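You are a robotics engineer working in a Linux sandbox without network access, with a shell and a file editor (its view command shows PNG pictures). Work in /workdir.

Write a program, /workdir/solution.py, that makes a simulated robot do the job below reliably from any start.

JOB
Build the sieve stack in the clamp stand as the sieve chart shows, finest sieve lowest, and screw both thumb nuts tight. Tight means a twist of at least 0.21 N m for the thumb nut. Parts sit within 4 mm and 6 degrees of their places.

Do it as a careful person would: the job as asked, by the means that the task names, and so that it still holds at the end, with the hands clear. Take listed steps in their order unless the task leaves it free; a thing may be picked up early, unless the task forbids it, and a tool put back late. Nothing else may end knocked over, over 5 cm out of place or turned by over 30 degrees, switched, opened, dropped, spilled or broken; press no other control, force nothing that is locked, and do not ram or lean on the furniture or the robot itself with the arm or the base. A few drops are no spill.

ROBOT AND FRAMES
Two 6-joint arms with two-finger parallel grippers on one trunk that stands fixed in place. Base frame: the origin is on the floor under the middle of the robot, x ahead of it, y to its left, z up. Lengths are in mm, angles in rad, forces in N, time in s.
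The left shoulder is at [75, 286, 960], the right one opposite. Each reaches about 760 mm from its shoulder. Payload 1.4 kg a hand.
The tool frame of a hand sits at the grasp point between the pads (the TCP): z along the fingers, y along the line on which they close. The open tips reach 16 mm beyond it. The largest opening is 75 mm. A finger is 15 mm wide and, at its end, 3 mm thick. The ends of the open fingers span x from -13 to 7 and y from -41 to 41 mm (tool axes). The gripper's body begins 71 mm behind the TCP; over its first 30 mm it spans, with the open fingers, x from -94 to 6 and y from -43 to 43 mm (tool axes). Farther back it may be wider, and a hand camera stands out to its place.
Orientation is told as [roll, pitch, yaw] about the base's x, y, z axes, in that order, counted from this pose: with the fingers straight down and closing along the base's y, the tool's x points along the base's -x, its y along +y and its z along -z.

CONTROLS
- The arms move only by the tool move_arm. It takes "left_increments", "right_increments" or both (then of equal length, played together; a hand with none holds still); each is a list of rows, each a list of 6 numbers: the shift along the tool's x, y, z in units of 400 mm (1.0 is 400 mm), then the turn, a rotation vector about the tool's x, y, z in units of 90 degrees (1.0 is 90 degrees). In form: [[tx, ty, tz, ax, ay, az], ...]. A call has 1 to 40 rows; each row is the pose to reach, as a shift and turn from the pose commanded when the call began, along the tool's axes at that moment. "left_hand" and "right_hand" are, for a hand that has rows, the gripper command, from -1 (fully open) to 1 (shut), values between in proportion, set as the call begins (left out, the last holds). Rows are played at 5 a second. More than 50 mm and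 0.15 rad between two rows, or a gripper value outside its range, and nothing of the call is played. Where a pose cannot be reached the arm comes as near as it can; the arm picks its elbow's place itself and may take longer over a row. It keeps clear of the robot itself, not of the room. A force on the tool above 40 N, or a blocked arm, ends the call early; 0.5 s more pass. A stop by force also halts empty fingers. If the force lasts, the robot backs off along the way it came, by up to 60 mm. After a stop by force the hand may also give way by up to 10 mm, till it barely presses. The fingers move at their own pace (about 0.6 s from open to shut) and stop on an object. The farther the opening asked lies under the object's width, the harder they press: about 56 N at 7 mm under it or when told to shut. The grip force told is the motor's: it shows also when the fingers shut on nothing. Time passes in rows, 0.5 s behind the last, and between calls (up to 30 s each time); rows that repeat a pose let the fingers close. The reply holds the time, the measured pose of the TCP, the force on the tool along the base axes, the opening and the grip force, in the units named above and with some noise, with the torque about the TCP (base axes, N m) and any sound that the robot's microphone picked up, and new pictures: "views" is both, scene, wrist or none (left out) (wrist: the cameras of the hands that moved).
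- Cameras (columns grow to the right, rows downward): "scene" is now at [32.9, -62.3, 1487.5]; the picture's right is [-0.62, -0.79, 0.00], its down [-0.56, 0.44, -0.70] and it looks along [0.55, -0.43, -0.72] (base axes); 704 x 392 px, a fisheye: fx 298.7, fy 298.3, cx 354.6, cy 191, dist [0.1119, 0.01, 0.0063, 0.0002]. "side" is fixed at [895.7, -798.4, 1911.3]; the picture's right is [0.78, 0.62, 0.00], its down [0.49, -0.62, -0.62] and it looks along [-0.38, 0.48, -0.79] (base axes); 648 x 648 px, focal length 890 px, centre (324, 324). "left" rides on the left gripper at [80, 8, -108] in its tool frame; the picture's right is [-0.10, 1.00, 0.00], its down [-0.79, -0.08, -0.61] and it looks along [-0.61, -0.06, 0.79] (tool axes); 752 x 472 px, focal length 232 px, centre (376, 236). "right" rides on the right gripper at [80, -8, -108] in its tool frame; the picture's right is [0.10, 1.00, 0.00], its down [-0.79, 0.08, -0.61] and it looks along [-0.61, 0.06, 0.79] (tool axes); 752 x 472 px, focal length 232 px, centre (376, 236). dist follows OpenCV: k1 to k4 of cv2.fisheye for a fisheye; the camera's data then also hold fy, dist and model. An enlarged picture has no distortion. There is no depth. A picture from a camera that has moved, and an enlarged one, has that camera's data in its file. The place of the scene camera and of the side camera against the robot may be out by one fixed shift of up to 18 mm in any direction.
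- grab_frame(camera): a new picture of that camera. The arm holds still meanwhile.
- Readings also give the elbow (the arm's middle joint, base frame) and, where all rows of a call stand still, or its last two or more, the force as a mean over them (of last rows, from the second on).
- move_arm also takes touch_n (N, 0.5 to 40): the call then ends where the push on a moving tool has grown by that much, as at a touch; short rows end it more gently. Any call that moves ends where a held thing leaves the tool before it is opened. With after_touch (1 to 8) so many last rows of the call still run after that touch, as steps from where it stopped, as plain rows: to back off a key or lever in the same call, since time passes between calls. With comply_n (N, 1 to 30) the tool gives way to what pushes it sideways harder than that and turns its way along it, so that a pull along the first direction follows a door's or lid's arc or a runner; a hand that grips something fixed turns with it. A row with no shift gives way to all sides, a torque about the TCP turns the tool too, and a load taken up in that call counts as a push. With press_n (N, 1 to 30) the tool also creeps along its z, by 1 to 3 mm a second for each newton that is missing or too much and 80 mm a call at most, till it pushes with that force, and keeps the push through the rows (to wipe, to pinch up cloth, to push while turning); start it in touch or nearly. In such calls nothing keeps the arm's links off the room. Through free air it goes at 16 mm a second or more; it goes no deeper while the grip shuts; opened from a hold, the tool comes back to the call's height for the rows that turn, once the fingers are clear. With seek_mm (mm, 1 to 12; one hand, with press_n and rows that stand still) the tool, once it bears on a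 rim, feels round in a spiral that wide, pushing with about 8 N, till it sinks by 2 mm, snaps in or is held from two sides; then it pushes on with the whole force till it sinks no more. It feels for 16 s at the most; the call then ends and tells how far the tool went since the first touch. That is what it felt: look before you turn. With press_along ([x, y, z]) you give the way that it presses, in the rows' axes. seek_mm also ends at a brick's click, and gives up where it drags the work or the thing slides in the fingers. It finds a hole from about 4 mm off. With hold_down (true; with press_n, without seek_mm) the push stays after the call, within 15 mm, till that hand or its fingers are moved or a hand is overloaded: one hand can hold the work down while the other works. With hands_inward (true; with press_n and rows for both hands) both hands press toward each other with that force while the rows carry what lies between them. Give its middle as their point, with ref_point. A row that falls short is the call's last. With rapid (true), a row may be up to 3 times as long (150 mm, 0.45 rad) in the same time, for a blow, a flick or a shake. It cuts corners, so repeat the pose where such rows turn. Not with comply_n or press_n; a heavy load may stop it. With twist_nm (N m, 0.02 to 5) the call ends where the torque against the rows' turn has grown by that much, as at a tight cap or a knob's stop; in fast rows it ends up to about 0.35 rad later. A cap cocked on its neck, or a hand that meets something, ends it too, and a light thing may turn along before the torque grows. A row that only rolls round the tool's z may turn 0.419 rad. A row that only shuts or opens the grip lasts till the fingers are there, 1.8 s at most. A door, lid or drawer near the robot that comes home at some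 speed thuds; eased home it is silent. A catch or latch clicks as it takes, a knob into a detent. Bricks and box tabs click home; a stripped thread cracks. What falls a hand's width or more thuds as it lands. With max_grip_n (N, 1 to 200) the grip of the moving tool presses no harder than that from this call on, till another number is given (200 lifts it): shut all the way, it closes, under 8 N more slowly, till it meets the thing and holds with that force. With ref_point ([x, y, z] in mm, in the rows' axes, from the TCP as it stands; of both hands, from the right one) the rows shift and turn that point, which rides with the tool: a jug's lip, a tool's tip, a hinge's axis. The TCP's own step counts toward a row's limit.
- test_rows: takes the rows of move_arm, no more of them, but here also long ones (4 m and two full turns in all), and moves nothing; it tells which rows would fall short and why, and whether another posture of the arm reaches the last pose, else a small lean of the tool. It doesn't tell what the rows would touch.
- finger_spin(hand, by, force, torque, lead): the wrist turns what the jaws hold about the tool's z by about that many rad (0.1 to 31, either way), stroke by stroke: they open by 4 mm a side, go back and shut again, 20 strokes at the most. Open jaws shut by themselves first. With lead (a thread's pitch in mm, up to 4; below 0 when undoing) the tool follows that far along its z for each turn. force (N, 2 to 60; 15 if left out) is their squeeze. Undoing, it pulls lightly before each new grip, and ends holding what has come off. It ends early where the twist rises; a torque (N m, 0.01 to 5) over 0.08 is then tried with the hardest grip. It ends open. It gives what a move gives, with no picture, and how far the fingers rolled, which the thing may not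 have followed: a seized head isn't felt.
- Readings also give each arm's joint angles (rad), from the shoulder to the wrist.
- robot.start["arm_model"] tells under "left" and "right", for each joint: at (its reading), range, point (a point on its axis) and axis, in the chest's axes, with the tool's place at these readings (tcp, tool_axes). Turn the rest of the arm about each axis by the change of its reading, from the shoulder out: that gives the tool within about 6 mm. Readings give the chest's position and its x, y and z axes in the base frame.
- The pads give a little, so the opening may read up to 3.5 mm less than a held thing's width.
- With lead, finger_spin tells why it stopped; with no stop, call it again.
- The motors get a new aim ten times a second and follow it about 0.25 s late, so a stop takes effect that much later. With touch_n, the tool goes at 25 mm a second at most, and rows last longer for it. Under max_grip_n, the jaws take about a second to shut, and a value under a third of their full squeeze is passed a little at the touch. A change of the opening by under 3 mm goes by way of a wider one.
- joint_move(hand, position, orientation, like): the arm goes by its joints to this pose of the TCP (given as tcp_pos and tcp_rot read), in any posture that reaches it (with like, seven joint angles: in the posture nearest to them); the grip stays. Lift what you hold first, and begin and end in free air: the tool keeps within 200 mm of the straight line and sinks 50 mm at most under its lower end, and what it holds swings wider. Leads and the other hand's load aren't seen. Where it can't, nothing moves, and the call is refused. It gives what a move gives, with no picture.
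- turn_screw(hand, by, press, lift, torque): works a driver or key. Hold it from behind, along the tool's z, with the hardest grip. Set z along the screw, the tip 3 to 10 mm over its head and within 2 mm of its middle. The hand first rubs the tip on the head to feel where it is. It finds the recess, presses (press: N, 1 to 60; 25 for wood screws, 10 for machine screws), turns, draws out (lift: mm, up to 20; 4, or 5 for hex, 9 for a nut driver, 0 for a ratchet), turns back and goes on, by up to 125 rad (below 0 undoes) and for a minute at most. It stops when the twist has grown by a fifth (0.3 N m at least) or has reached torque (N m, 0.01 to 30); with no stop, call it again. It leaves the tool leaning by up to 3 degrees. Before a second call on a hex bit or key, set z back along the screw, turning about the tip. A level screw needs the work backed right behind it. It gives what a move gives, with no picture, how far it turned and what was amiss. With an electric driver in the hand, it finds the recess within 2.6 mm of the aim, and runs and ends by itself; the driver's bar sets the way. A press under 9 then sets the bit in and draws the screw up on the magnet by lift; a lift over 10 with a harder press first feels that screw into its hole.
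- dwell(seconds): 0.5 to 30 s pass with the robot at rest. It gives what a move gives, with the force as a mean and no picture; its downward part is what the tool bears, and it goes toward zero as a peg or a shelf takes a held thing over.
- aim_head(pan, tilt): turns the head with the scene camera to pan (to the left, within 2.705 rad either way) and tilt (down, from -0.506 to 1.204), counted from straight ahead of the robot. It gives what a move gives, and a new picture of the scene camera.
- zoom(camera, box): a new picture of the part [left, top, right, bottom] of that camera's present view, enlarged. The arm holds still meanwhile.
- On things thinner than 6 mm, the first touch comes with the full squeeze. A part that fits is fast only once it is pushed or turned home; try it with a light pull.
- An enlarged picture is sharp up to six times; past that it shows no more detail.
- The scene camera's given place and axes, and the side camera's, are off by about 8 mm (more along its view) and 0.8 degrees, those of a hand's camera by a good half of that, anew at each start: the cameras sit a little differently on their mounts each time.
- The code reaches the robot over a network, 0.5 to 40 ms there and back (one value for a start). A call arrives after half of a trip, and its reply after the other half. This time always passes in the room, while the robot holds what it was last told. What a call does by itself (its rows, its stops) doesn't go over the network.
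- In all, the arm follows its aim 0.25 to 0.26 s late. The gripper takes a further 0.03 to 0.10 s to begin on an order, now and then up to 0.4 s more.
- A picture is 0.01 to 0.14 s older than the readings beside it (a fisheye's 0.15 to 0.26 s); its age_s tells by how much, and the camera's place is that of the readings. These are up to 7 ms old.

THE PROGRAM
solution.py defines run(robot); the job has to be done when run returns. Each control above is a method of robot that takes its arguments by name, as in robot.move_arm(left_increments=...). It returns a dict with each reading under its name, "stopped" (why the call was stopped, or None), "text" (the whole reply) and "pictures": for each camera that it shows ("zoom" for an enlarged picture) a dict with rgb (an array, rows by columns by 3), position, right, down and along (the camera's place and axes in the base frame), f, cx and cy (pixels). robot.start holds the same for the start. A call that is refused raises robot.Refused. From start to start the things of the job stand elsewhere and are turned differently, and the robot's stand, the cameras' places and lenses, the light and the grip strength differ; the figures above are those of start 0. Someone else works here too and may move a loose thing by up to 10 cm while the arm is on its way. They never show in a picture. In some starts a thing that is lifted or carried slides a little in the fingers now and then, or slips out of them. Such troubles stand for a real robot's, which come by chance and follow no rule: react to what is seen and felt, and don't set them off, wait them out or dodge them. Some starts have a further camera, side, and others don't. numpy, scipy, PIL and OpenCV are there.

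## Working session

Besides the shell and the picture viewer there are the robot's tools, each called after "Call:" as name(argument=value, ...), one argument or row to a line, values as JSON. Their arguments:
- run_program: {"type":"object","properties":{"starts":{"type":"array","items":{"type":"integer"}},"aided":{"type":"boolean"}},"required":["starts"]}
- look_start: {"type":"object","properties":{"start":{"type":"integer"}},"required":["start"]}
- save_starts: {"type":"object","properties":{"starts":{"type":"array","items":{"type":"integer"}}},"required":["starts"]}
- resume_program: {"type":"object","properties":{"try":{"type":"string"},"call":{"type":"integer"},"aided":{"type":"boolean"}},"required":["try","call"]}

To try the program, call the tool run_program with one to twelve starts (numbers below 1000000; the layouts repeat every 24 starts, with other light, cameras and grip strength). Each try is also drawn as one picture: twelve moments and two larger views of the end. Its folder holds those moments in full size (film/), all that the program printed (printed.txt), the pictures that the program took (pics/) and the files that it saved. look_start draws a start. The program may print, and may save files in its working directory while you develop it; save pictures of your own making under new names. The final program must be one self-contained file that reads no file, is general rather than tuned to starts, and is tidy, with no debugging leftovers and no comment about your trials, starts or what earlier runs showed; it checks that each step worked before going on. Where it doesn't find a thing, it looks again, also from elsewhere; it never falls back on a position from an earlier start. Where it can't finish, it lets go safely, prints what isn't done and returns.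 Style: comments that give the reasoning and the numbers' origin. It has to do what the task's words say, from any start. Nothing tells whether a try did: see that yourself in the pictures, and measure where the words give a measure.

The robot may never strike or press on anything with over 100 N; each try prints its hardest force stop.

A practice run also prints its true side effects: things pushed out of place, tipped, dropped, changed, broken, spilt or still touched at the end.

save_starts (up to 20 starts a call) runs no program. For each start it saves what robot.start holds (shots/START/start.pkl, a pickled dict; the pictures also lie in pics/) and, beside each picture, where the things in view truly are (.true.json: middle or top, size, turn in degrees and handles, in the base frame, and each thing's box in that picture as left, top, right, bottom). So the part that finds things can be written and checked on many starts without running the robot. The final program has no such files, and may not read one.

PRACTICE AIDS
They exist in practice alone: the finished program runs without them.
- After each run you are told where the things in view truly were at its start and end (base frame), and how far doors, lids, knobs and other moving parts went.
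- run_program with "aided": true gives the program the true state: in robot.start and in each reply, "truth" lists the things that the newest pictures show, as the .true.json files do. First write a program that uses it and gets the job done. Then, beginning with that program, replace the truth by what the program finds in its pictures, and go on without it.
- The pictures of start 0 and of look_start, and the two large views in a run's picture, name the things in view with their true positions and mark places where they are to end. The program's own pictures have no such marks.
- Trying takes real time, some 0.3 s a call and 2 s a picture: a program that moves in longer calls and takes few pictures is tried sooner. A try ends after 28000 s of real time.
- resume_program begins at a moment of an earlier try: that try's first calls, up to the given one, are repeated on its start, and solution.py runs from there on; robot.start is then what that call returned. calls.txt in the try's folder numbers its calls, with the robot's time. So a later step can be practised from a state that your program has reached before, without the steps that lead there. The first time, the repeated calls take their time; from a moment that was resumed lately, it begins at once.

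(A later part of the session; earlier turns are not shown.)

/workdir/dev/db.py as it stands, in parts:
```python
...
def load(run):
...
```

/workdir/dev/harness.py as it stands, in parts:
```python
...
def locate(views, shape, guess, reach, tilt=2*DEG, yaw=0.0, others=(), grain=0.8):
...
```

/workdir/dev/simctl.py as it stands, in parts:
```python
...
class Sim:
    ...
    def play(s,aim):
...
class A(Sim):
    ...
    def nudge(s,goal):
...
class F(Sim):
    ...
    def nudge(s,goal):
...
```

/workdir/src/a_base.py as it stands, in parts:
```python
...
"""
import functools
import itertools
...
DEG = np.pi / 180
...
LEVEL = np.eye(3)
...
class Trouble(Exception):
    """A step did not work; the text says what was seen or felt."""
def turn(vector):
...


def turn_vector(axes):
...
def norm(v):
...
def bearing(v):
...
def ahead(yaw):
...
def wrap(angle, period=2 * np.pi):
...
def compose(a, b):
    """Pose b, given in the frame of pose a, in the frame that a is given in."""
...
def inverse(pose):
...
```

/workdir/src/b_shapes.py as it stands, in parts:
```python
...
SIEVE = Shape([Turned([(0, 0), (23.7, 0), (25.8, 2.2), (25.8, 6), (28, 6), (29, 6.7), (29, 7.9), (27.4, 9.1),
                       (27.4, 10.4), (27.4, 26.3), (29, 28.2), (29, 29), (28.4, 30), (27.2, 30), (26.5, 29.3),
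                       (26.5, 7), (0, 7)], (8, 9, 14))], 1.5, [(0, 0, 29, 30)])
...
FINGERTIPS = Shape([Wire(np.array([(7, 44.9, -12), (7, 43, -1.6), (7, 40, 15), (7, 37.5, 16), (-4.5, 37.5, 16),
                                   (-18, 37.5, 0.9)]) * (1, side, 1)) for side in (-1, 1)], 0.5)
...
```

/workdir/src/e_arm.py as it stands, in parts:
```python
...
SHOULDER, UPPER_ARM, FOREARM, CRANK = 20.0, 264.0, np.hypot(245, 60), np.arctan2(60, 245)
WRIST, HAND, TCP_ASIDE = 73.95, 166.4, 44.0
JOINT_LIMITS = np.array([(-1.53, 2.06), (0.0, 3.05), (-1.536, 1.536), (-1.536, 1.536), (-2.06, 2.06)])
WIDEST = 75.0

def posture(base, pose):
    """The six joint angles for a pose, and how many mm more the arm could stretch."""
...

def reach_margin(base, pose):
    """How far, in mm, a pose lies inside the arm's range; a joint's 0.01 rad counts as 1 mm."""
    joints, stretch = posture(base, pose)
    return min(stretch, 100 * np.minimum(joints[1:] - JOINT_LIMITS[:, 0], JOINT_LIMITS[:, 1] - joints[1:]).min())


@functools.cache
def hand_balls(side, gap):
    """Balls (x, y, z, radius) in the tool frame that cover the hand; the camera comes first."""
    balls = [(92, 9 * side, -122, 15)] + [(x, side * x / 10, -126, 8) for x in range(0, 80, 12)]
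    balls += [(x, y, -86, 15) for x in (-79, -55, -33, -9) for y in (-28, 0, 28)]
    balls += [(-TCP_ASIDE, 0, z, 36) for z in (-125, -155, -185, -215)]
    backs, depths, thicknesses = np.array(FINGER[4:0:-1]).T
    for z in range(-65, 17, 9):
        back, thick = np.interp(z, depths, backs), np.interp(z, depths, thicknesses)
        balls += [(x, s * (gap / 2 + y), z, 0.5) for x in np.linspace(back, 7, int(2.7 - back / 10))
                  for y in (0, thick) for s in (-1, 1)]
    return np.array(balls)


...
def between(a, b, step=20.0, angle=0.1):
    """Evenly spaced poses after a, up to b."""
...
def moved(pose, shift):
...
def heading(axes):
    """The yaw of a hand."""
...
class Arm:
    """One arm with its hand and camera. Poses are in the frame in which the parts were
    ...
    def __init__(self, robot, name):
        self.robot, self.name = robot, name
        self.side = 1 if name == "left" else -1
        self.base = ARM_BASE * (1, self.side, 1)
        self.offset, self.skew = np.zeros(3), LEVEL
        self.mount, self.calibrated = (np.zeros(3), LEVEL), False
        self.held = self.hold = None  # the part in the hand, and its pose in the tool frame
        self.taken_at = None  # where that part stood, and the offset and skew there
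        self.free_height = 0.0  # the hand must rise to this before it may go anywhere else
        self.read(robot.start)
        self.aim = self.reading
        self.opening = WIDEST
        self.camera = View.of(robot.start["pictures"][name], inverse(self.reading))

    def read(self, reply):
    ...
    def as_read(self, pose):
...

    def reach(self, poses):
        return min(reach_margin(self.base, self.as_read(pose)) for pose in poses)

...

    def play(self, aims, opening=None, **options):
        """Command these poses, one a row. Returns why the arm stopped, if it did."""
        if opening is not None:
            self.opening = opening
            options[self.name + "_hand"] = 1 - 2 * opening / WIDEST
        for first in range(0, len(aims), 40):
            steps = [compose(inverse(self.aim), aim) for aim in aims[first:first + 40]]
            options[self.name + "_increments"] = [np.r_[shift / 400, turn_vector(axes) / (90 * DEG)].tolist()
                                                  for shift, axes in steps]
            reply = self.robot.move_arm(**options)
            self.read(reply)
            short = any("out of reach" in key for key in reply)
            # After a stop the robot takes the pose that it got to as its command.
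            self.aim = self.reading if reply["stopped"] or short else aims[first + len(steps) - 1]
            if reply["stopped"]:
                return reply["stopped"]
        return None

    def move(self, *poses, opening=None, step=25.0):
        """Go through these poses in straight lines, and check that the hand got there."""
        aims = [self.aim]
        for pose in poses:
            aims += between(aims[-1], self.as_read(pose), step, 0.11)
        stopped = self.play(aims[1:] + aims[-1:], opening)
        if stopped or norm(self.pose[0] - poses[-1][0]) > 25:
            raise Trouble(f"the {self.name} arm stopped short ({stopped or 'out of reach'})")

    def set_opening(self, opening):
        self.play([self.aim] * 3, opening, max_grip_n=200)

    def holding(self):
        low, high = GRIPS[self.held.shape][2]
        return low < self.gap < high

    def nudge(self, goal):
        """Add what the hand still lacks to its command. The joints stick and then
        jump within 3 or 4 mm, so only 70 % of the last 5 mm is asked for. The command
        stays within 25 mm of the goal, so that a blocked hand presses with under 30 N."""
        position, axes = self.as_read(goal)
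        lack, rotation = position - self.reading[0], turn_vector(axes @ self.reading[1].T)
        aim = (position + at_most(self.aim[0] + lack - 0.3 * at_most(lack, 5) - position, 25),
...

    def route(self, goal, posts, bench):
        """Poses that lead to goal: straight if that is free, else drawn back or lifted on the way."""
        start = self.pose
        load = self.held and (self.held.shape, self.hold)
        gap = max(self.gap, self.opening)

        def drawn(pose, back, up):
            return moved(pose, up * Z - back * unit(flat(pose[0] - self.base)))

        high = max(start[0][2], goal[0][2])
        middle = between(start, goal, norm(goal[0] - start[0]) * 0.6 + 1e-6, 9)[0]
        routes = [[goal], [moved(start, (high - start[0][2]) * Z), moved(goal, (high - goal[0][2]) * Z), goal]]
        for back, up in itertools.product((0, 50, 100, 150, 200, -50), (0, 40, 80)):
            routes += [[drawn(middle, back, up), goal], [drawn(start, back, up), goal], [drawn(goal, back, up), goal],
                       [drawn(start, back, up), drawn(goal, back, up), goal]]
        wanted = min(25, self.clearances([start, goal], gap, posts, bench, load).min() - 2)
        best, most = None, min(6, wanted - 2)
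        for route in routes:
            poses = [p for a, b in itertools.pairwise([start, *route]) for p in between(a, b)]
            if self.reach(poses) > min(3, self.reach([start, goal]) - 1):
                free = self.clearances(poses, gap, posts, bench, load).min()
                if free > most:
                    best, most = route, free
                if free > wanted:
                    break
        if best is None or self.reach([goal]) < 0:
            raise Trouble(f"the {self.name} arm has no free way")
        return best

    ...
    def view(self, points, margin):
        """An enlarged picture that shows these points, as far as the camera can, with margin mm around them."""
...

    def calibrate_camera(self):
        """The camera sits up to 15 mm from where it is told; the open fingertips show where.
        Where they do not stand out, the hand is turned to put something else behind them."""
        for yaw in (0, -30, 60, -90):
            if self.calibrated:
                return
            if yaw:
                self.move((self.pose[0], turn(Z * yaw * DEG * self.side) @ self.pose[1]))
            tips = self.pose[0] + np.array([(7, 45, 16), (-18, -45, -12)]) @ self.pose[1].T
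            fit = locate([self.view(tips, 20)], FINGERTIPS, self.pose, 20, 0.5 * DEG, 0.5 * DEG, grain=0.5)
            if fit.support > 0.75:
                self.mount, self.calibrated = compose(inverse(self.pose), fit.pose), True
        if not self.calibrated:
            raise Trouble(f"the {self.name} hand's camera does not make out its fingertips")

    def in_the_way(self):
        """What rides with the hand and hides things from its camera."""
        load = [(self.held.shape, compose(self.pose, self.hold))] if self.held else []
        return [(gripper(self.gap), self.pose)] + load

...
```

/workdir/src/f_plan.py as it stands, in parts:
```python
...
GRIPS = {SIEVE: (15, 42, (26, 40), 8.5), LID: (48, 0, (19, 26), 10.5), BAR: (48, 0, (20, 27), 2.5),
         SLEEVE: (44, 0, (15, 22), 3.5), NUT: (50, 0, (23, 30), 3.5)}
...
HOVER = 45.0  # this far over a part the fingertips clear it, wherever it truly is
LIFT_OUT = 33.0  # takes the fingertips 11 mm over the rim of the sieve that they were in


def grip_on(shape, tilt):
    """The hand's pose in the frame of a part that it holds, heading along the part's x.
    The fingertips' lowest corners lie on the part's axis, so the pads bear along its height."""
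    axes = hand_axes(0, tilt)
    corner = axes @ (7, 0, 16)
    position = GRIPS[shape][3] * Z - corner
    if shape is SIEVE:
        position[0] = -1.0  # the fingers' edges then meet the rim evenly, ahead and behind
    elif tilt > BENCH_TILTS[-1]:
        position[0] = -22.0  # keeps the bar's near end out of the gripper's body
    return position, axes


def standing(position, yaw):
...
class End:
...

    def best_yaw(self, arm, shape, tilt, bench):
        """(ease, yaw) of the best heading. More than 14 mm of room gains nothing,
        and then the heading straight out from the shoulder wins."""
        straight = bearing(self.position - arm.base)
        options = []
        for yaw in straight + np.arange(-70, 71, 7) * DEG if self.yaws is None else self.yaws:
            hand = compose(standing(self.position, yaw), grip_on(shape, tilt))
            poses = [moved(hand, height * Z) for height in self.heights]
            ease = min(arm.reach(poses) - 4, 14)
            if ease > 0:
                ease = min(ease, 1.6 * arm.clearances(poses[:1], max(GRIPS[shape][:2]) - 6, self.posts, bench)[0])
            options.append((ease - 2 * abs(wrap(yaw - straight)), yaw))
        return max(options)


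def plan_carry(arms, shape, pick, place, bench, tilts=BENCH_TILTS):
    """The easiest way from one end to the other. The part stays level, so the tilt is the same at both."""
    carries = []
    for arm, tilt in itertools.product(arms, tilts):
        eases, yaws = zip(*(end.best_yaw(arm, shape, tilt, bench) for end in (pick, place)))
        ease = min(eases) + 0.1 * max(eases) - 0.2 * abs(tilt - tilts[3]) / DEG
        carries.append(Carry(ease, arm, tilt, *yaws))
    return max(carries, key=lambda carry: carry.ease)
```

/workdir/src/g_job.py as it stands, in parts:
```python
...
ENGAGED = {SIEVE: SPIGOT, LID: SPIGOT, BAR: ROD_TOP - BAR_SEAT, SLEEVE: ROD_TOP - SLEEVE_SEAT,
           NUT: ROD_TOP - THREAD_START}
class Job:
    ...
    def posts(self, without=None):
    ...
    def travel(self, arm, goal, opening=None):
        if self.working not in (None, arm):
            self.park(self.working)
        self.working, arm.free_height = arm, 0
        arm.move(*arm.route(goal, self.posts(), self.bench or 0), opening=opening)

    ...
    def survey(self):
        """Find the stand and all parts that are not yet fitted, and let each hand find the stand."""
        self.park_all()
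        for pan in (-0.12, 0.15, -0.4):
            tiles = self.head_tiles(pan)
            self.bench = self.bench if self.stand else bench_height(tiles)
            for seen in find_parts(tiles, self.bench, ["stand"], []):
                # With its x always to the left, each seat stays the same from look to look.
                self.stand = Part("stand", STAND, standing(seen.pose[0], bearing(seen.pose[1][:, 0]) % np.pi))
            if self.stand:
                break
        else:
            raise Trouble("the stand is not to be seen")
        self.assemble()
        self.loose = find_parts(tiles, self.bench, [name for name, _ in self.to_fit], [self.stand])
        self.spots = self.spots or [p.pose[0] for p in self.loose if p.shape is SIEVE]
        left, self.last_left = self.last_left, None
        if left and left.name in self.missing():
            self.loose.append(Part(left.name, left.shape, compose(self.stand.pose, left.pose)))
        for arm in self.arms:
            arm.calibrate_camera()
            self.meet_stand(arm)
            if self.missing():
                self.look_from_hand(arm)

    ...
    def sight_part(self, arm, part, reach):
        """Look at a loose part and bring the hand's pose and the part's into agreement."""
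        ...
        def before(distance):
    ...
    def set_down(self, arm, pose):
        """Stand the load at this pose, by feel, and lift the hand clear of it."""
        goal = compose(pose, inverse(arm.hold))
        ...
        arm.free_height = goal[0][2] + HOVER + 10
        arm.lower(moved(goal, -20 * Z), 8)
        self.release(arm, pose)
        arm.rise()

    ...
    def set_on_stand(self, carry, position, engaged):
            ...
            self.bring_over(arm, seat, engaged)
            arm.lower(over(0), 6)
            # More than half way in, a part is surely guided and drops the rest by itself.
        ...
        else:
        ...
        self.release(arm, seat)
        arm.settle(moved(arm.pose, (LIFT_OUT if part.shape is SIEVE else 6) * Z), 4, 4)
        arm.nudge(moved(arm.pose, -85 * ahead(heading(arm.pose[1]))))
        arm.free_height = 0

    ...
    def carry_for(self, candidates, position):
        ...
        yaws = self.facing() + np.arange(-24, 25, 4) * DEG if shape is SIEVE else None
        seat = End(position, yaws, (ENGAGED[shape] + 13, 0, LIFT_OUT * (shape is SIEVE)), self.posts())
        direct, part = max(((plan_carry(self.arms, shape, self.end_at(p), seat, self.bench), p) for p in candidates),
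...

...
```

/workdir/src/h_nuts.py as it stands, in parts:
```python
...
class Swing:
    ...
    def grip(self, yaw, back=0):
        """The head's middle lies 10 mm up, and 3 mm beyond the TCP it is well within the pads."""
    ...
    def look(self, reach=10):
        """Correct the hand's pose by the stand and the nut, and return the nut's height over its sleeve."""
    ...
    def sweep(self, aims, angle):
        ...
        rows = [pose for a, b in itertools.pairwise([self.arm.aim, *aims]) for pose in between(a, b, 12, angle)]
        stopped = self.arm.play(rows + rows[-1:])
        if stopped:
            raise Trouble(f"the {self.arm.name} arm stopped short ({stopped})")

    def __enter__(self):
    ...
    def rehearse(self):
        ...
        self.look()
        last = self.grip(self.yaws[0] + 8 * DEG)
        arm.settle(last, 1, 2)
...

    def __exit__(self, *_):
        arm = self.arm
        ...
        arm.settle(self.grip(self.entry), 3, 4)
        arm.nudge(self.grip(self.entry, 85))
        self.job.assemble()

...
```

View /tmp/s.png

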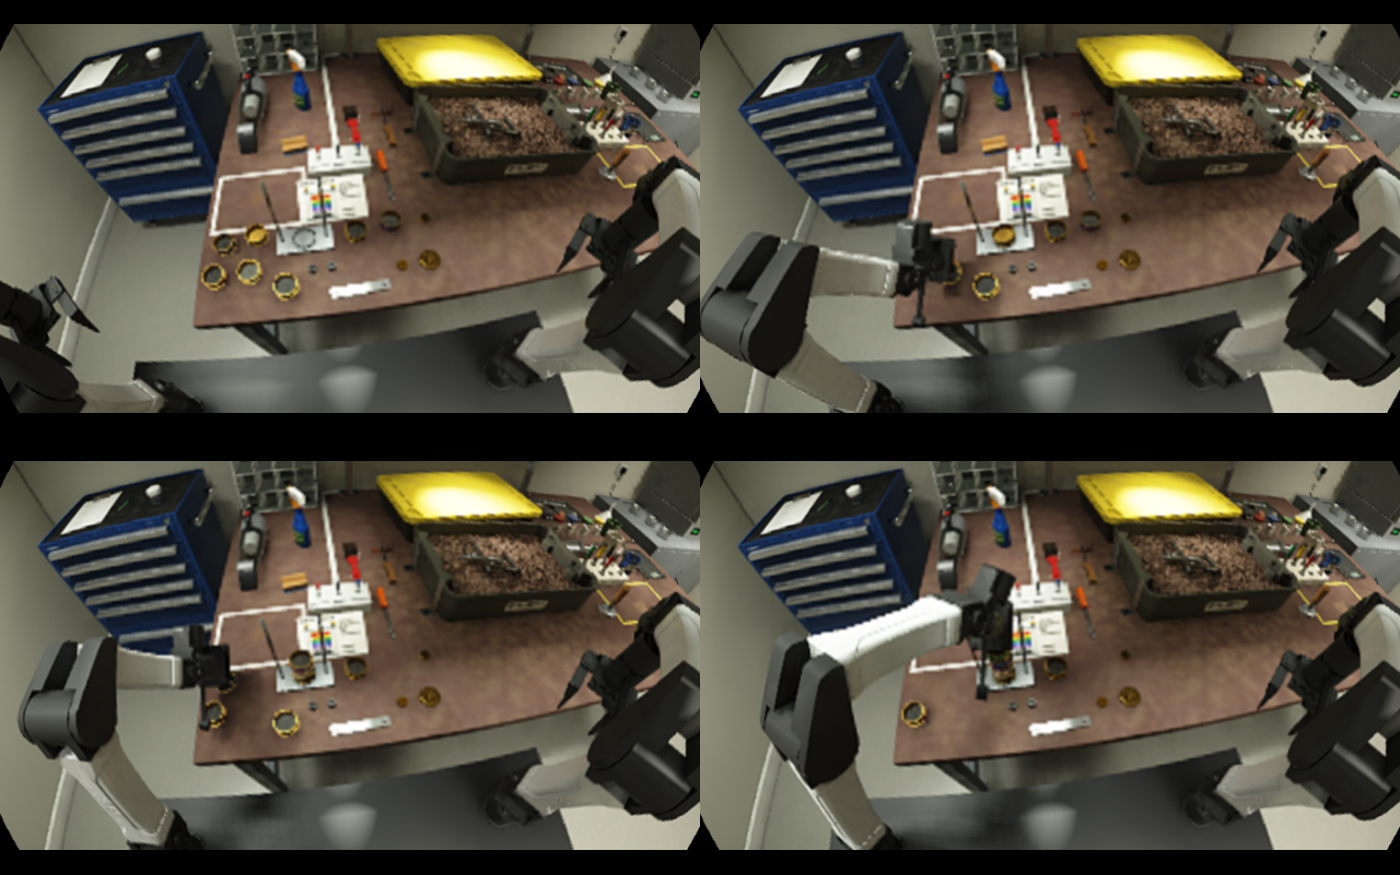

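```bash
cd /workdir && cp -r src src_old2
python3 - <<'EOF'
import re
def sub(f, a, b, n=1):
    s=open(f).read(); assert s.count(a)>=1, (f,a); assert n==0 or s.count(a)==n, (f,a,s.count(a)); open(f,'w').write(s.replace(a,b))
def cut(f,a,b,new):
    s=open(f).read(); i=s.index(a); j=s.index(b,i); open(f,'w').write(s[:i]+new+s[j:])
f='src/e_arm.py'
sub(f,'''JOINT_LIMITS = np.array([(-1.53, 2.06), (0.0, 3.05), (-1.536, 1.536), (-1.536, 1.536), (-2.06, 2.06)])
''','''# The joints' ranges, less 0.03 for the lead of the commands; the elbow always stays a little bent.
LOWEST = np.array([-2.5, -1.53, CRANK + 0.15, -1.536, -1.536, -2.06])
HIGHEST = np.array([2.5, 2.06, 3.05, 1.536, 1.536, 2.06])
# Friction holds each joint this far behind its command, whichever way it goes.
STICKING = np.array([0.001, 0.0055, 0.0015, 0.013, 0.009, 0.009])
''')
cut(f,'def reach_margin','@functools.cache','''def links(base, joints):
    """For six joint angles: the places of the elbow and of both wrist joints, and the hand's pose."""
    swing, lift, elbow, pitch, sideways, roll = joints
    out, across = ahead(swing), ahead(swing + 90 * DEG)
    ways = np.array([np.sin(a) * out + np.cos(a) * Z for a in (lift, lift + elbow - CRANK, lift + elbow + pitch)])
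    places = base + SHOULDER * out + np.cumsum(ways * [[UPPER_ARM], [FOREARM], [WRIST]], 0)
    unrolled, along = np.cross(across, ways[2]), np.cos(sideways) * ways[2] + np.sin(sideways) * across
    axes = turn(along * roll) @ np.c_[unrolled, np.cross(along, unrolled), along]
    return places, (places[2] + axes @ (TCP_ASIDE, 0, HAND), axes)


def reach_margin(base, pose):
    """How far, in mm, a pose lies inside the arm's range; a joint's 0.01 rad counts as 1 mm."""
    joints, stretch = posture(base, pose)
    return min(stretch, 100 * np.delete(np.minimum(joints - LOWEST, HIGHEST - joints), 2).min())


''')
sub(f,'''    balls += [(-TCP_ASIDE, 0, z, 36) for z in (-125, -155, -185, -215)]
''','''    balls += [(-TCP_ASIDE, 0, -130, 42)]
''')
sub(f,'''        self.offset, self.skew = np.zeros(3), LEVEL
''','''        self.offset, self.skew = np.zeros(3), LEVEL
        self.sag = np.zeros(6)  # how far weight holds each joint off its command
''')
cut(f,'    def reach(self, poses)','    def play(self','''    def joints(self, pose):
        return np.clip(posture(self.base, self.as_read(pose))[0], LOWEST, HIGHEST)

    def reach(self, poses):
        return min(reach_margin(self.base, self.as_read(pose)) for pose in poses)

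    def clearances(self, poses, gap, posts, bench, load=None):
        """For each pose, how far the arm and its load (shape, hold) stay from the
        posts, and the camera, which hangs under a tilted hand, from the bench."""
        balls = hand_balls(self.side, round(gap))
        if load:
            rim = [(*compose(load[1], (x * X + y * Y + radius * ahead(a), LEVEL))[0], 2)
                   for x, y, radius, _ in load[0].posts for a in np.arange(0, 2 * np.pi, 8 / radius)]
            balls = np.r_[balls, rim]
        # Wrist and forearm are up to 90 mm thick, and their place is known less well than the hand's.
        radii = np.r_[balls[:, 3], [60] * 4]
        found = []
        for pose in poses:
            elbow, *wrist = links(self.base - self.offset, self.joints(pose))[0]
            at = np.r_[pose[0] + balls[:, :3] @ pose[1].T, wrist, np.linspace(wrist[0], elbow, 5)[1:3]]
            aside = norm(at[:, None, :2] - posts[:, :2]) - posts[:, 3]
            over = at[:, None, 2] - posts[:, 2]
            apart = np.where((aside > 0) & (over > 0), np.hypot(aside, over), np.maximum(aside, over))
            found.append((apart - radii[:, None]).min(initial=at[0, 2] - radii[0] - bench))
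        return np.array(found)

''')
cut(f,'    def play(self','    def route(self','''    def play(self, aims, opening=None, **options):
        """Command these poses, one a row."""
        if opening is not None:
            self.opening = opening
            options[self.name + "_hand"] = 1 - 2 * opening / WIDEST
        aims = [aim for a, b in itertools.pairwise([self.aim, *aims]) for aim in between(a, b, 48, 0.145)]
        for first in range(0, len(aims), 40):
            steps = [compose(inverse(self.aim), aim) for aim in aims[first:first + 40]]
            options[self.name + "_increments"] = [np.r_[shift / 400, turn_vector(axes) / (90 * DEG)].tolist()
                                                  for shift, axes in steps]
            reply = self.robot.move_arm(**options)
            self.read(reply)
            short = any("out of reach" in key for key in reply)
            # After a stop the robot takes the pose that it got to as its command.
            self.aim = self.reading if reply["stopped"] or short else aims[first + len(steps) - 1]
            if reply["stopped"]:
                raise Trouble(f"the {self.name} arm was stopped ({reply['stopped']})")

    def move(self, *poses, opening=None, step=12.0):
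        """Go through these poses in straight lines, step mm a row. Left alone, friction and weight would
        put the hand up to 10 mm off, so each joint's command leads by what they take from it."""
        path = [self.pose]
        for pose in poses:
            path += between(path[-1], pose, step)
        joints = np.array([self.joints(pose) for pose in path])
        commands = joints[1:] + self.sag + STICKING * np.tanh(np.diff(joints, axis=0) / 0.0015)
        aims = [links(self.base, command)[1] for command in commands]
        self.play(aims + aims[-1:], opening)
        # The sag is learnt in small steps, so that a hand that meets something does not come to press on it.
        behind = np.clip(joints[-1] - self.joints(self.pose), -0.006, 0.006)
        self.sag = np.clip(self.sag + 0.4 * behind, -0.025, 0.025)
        if norm(self.pose[0] - poses[-1][0]) > 25:
            raise Trouble(f"the {self.name} arm falls short")

    def set_opening(self, opening):
        self.play([self.aim] * 3, opening, max_grip_n=200)

    def holding(self):
        low, high = GRIPS[self.held.shape][2]
        return low < self.gap < high

    def settle(self, goal, aside=1.0, up=2.0, tries=4):
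        """Bring the hand within these distances of goal; each move scatters by about 0.6 mm."""
        for _ in range(tries):
            lack = goal[0] - self.pose[0]
            if norm(lack[:2]) < aside and abs(lack[2]) < up and norm(turn_vector(goal[1] @ self.pose[1].T)) < 1.2 * DEG:
                break
            self.move(goal)

    def rise(self):
        self.settle(moved(self.pose, max(0, self.free_height - self.pose[0][2]) * Z), 5, 6, 2)

    def lower(self, goal):
        """Sink to goal in steps of 6 mm. Where the hand stays 6 mm
        behind, it presses with about 4 N; it then eases off and stops."""
        for pose in between(moved(goal, (self.pose[0] - goal[0]) * Z), goal, 6):
            self.move(pose)
            if (self.pose[0] - pose[0])[2] > 6:
                return self.move(self.pose)

''')
cut(f,'    def calibrate_camera','    def in_the_way','''    def calibrate_camera(self):
        """The camera sits up to 15 mm from where it is told; the open fingertips show where.
        Where they do not stand out, the hand is turned to put something else behind them."""
        best = 0.6
        for yaw in (0, -30, 60, -90):
            if yaw:
                self.move((self.pose[0], turn(Z * yaw * DEG * self.side) @ self.pose[1]))
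            tips = self.pose[0] + np.array([(7, 45, 16), (-18, -45, -12)]) @ self.pose[1].T
            fit = locate([self.view(tips, 20)], FINGERTIPS, self.pose, 20, 0.5 * DEG, 0.5 * DEG, grain=0.5)
            if fit.support > best:
                self.mount = compose(self.mount, compose(inverse(self.pose), fit.pose))
                best, self.calibrated = fit.support, True
            if best > 0.75:
                break
        if not self.calibrated:
            raise Trouble(f"the {self.name} hand's camera does not make out its fingertips")

''')
f='src/g_job.py'
sub(f,'arm.nudge(','arm.move(',0)
sub(f,'''self.bench or 0), opening=opening)''','''self.bench or 0), opening=opening, step=25)''')
sub(f,'''            arm.calibrate_camera()
''','''            if not arm.calibrated:
                arm.calibrate_camera()
''')
sub(f,'arm.lower(moved(goal, -20 * Z), 8)','arm.lower(moved(goal, -20 * Z))')
sub(f,'arm.lower(over(0), 6)','arm.lower(over(-0.5))')
sub(f,'''        arm.move(before(12))
        arm.settle(before(0), 1.2, 1.2)
        self.sight_part(arm, part, 5)
        arm.settle(before(0), 1.2, 1.2)
''','''        arm.move(before(14), before(0))
        # So near, the hand hides and shades the part; the last look is good to 2 mm without this one.
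        with contextlib.suppress(Trouble):
            self.sight_part(arm, part, 5)
        arm.settle(before(0), 1.2, 1.2)
        if norm(before(0)[0] - arm.pose[0]) > 5:
            raise Trouble(f"the {arm.name} hand does not get to the {part.name}")
''')
sub(f,'''        arm.settle(moved(arm.pose, (LIFT_OUT if part.shape is SIEVE else 6) * Z), 4, 4)
        arm.move(moved(arm.pose, -85 * ahead(heading(arm.pose[1]))))
''','''        if part.shape is SIEVE:
            # Tilting on by 4 degrees wins back the reach that rising costs.
            arm.settle((arm.pose[0] + LIFT_OUT * Z, arm.pose[1] @ turn(-4 * DEG * Y)), 4, 4)
        arm.move(moved(arm.pose, 6 * Z), moved(arm.pose, 6 * Z - 85 * ahead(heading(arm.pose[1]))))
''')
sub('src/a_base.py','import functools','import contextlib\nimport functools')
f='src/f_plan.py'
sub(f,'LIFT_OUT = 33.0  # takes the fingertips 11 mm over','LIFT_OUT = 27.0  # takes the fingertips 5 mm over')
cut(f,'    def best_yaw','def plan_carry','''    def best_yaw(self, arm, shape, tilt, bench):
        """(ease, yaw) of the best heading. Reach is known less well than clearance: 26 mm of the one
        and 9 of the other are ample, and then the heading straight out from the shoulder wins."""
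        straight = bearing(self.position - arm.base)
        options = []
        for yaw in straight + np.arange(-70, 71, 7) * DEG if self.yaws is None else self.yaws:
            hand = compose(standing(self.position, yaw), grip_on(shape, tilt))
            poses = [moved(hand, height * Z) for height in self.heights]
            ease = min(0.6 * (arm.reach(poses) - 3), AMPLE)
            if ease > 0:
                ease = min(ease, 1.6 * arm.clearances(poses, max(GRIPS[shape][:2]) - 6, self.posts, bench).min())
            options.append((ease - 2 * abs(wrap(yaw - straight)), yaw))
        return max(options)


''')
sub(f,'''

def grip_on''','''AMPLE = 14.0  # more ease than this gains nothing


def grip_on''')
sub(f,'that they were in\n\nAMPLE','that they were in\nAMPLE') if 'that they were in\n\nAMPLE' in open(f).read() else None
sub('src/g_job.py','(ENGAGED[shape] + 13, 0, LIFT_OUT * (shape is SIEVE))','(ENGAGED[shape] + 13, 0)')
f='src/h_nuts.py'
sub(f,'arm.nudge(','arm.move(',0)
sub(f,'''        stopped = self.arm.play(rows + rows[-1:])
        if stopped:
            raise Trouble(f"the {self.arm.name} arm stopped short ({stopped})")
''','''        self.arm.play(rows + rows[-1:])
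''')
cut(f,'''        last = self.grip(self.yaws[0] + 8 * DEG)''','    def __exit__','''        arm.move(*self.arc_to(self.yaws[0] + 8 * DEG))
        self.aims = [arm.aim]
        for yaw in self.yaws:
            arm.move(self.grip(yaw))
            self.friction.append(arm.torque)
            self.look()
            self.aims.append(moved(arm.aim, self.lack(yaw)))
            self.at_start = self.at_start or (arm.offset, arm.skew)

''')
sub(f,'arm.move(*self.arc_to(self.yaws[0] + 8 * DEG))','arm.move(self.grip(self.yaws[0] + 8 * DEG))')
EOF
sed -n 10,22p src/f_plan.py
```

```text
         SLEEVE: (44, 0, (15, 22), 3.5), NUT: (50, 0, (23, 30), 3.5)}

# The top of the stand is in reach of a tilted hand only, but beyond 52 degrees
# the camera under the hand would meet the bench.
BENCH_TILTS = np.arange(32, 53, 2) * DEG
LEVEL_TILTS = np.arange(72, 91, 2) * DEG
HOVER = 45.0  # this far over a part the fingertips clear it, wherever it truly is
LIFT_OUT = 27.0  # takes the fingertips 5 mm over the rim of the sieve that they were in
AMPLE = 14.0  # more ease than this gains nothing


def grip_on(shape, tilt):
    """The hand's pose in the frame of a part that it holds, heading along the part's x.
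```

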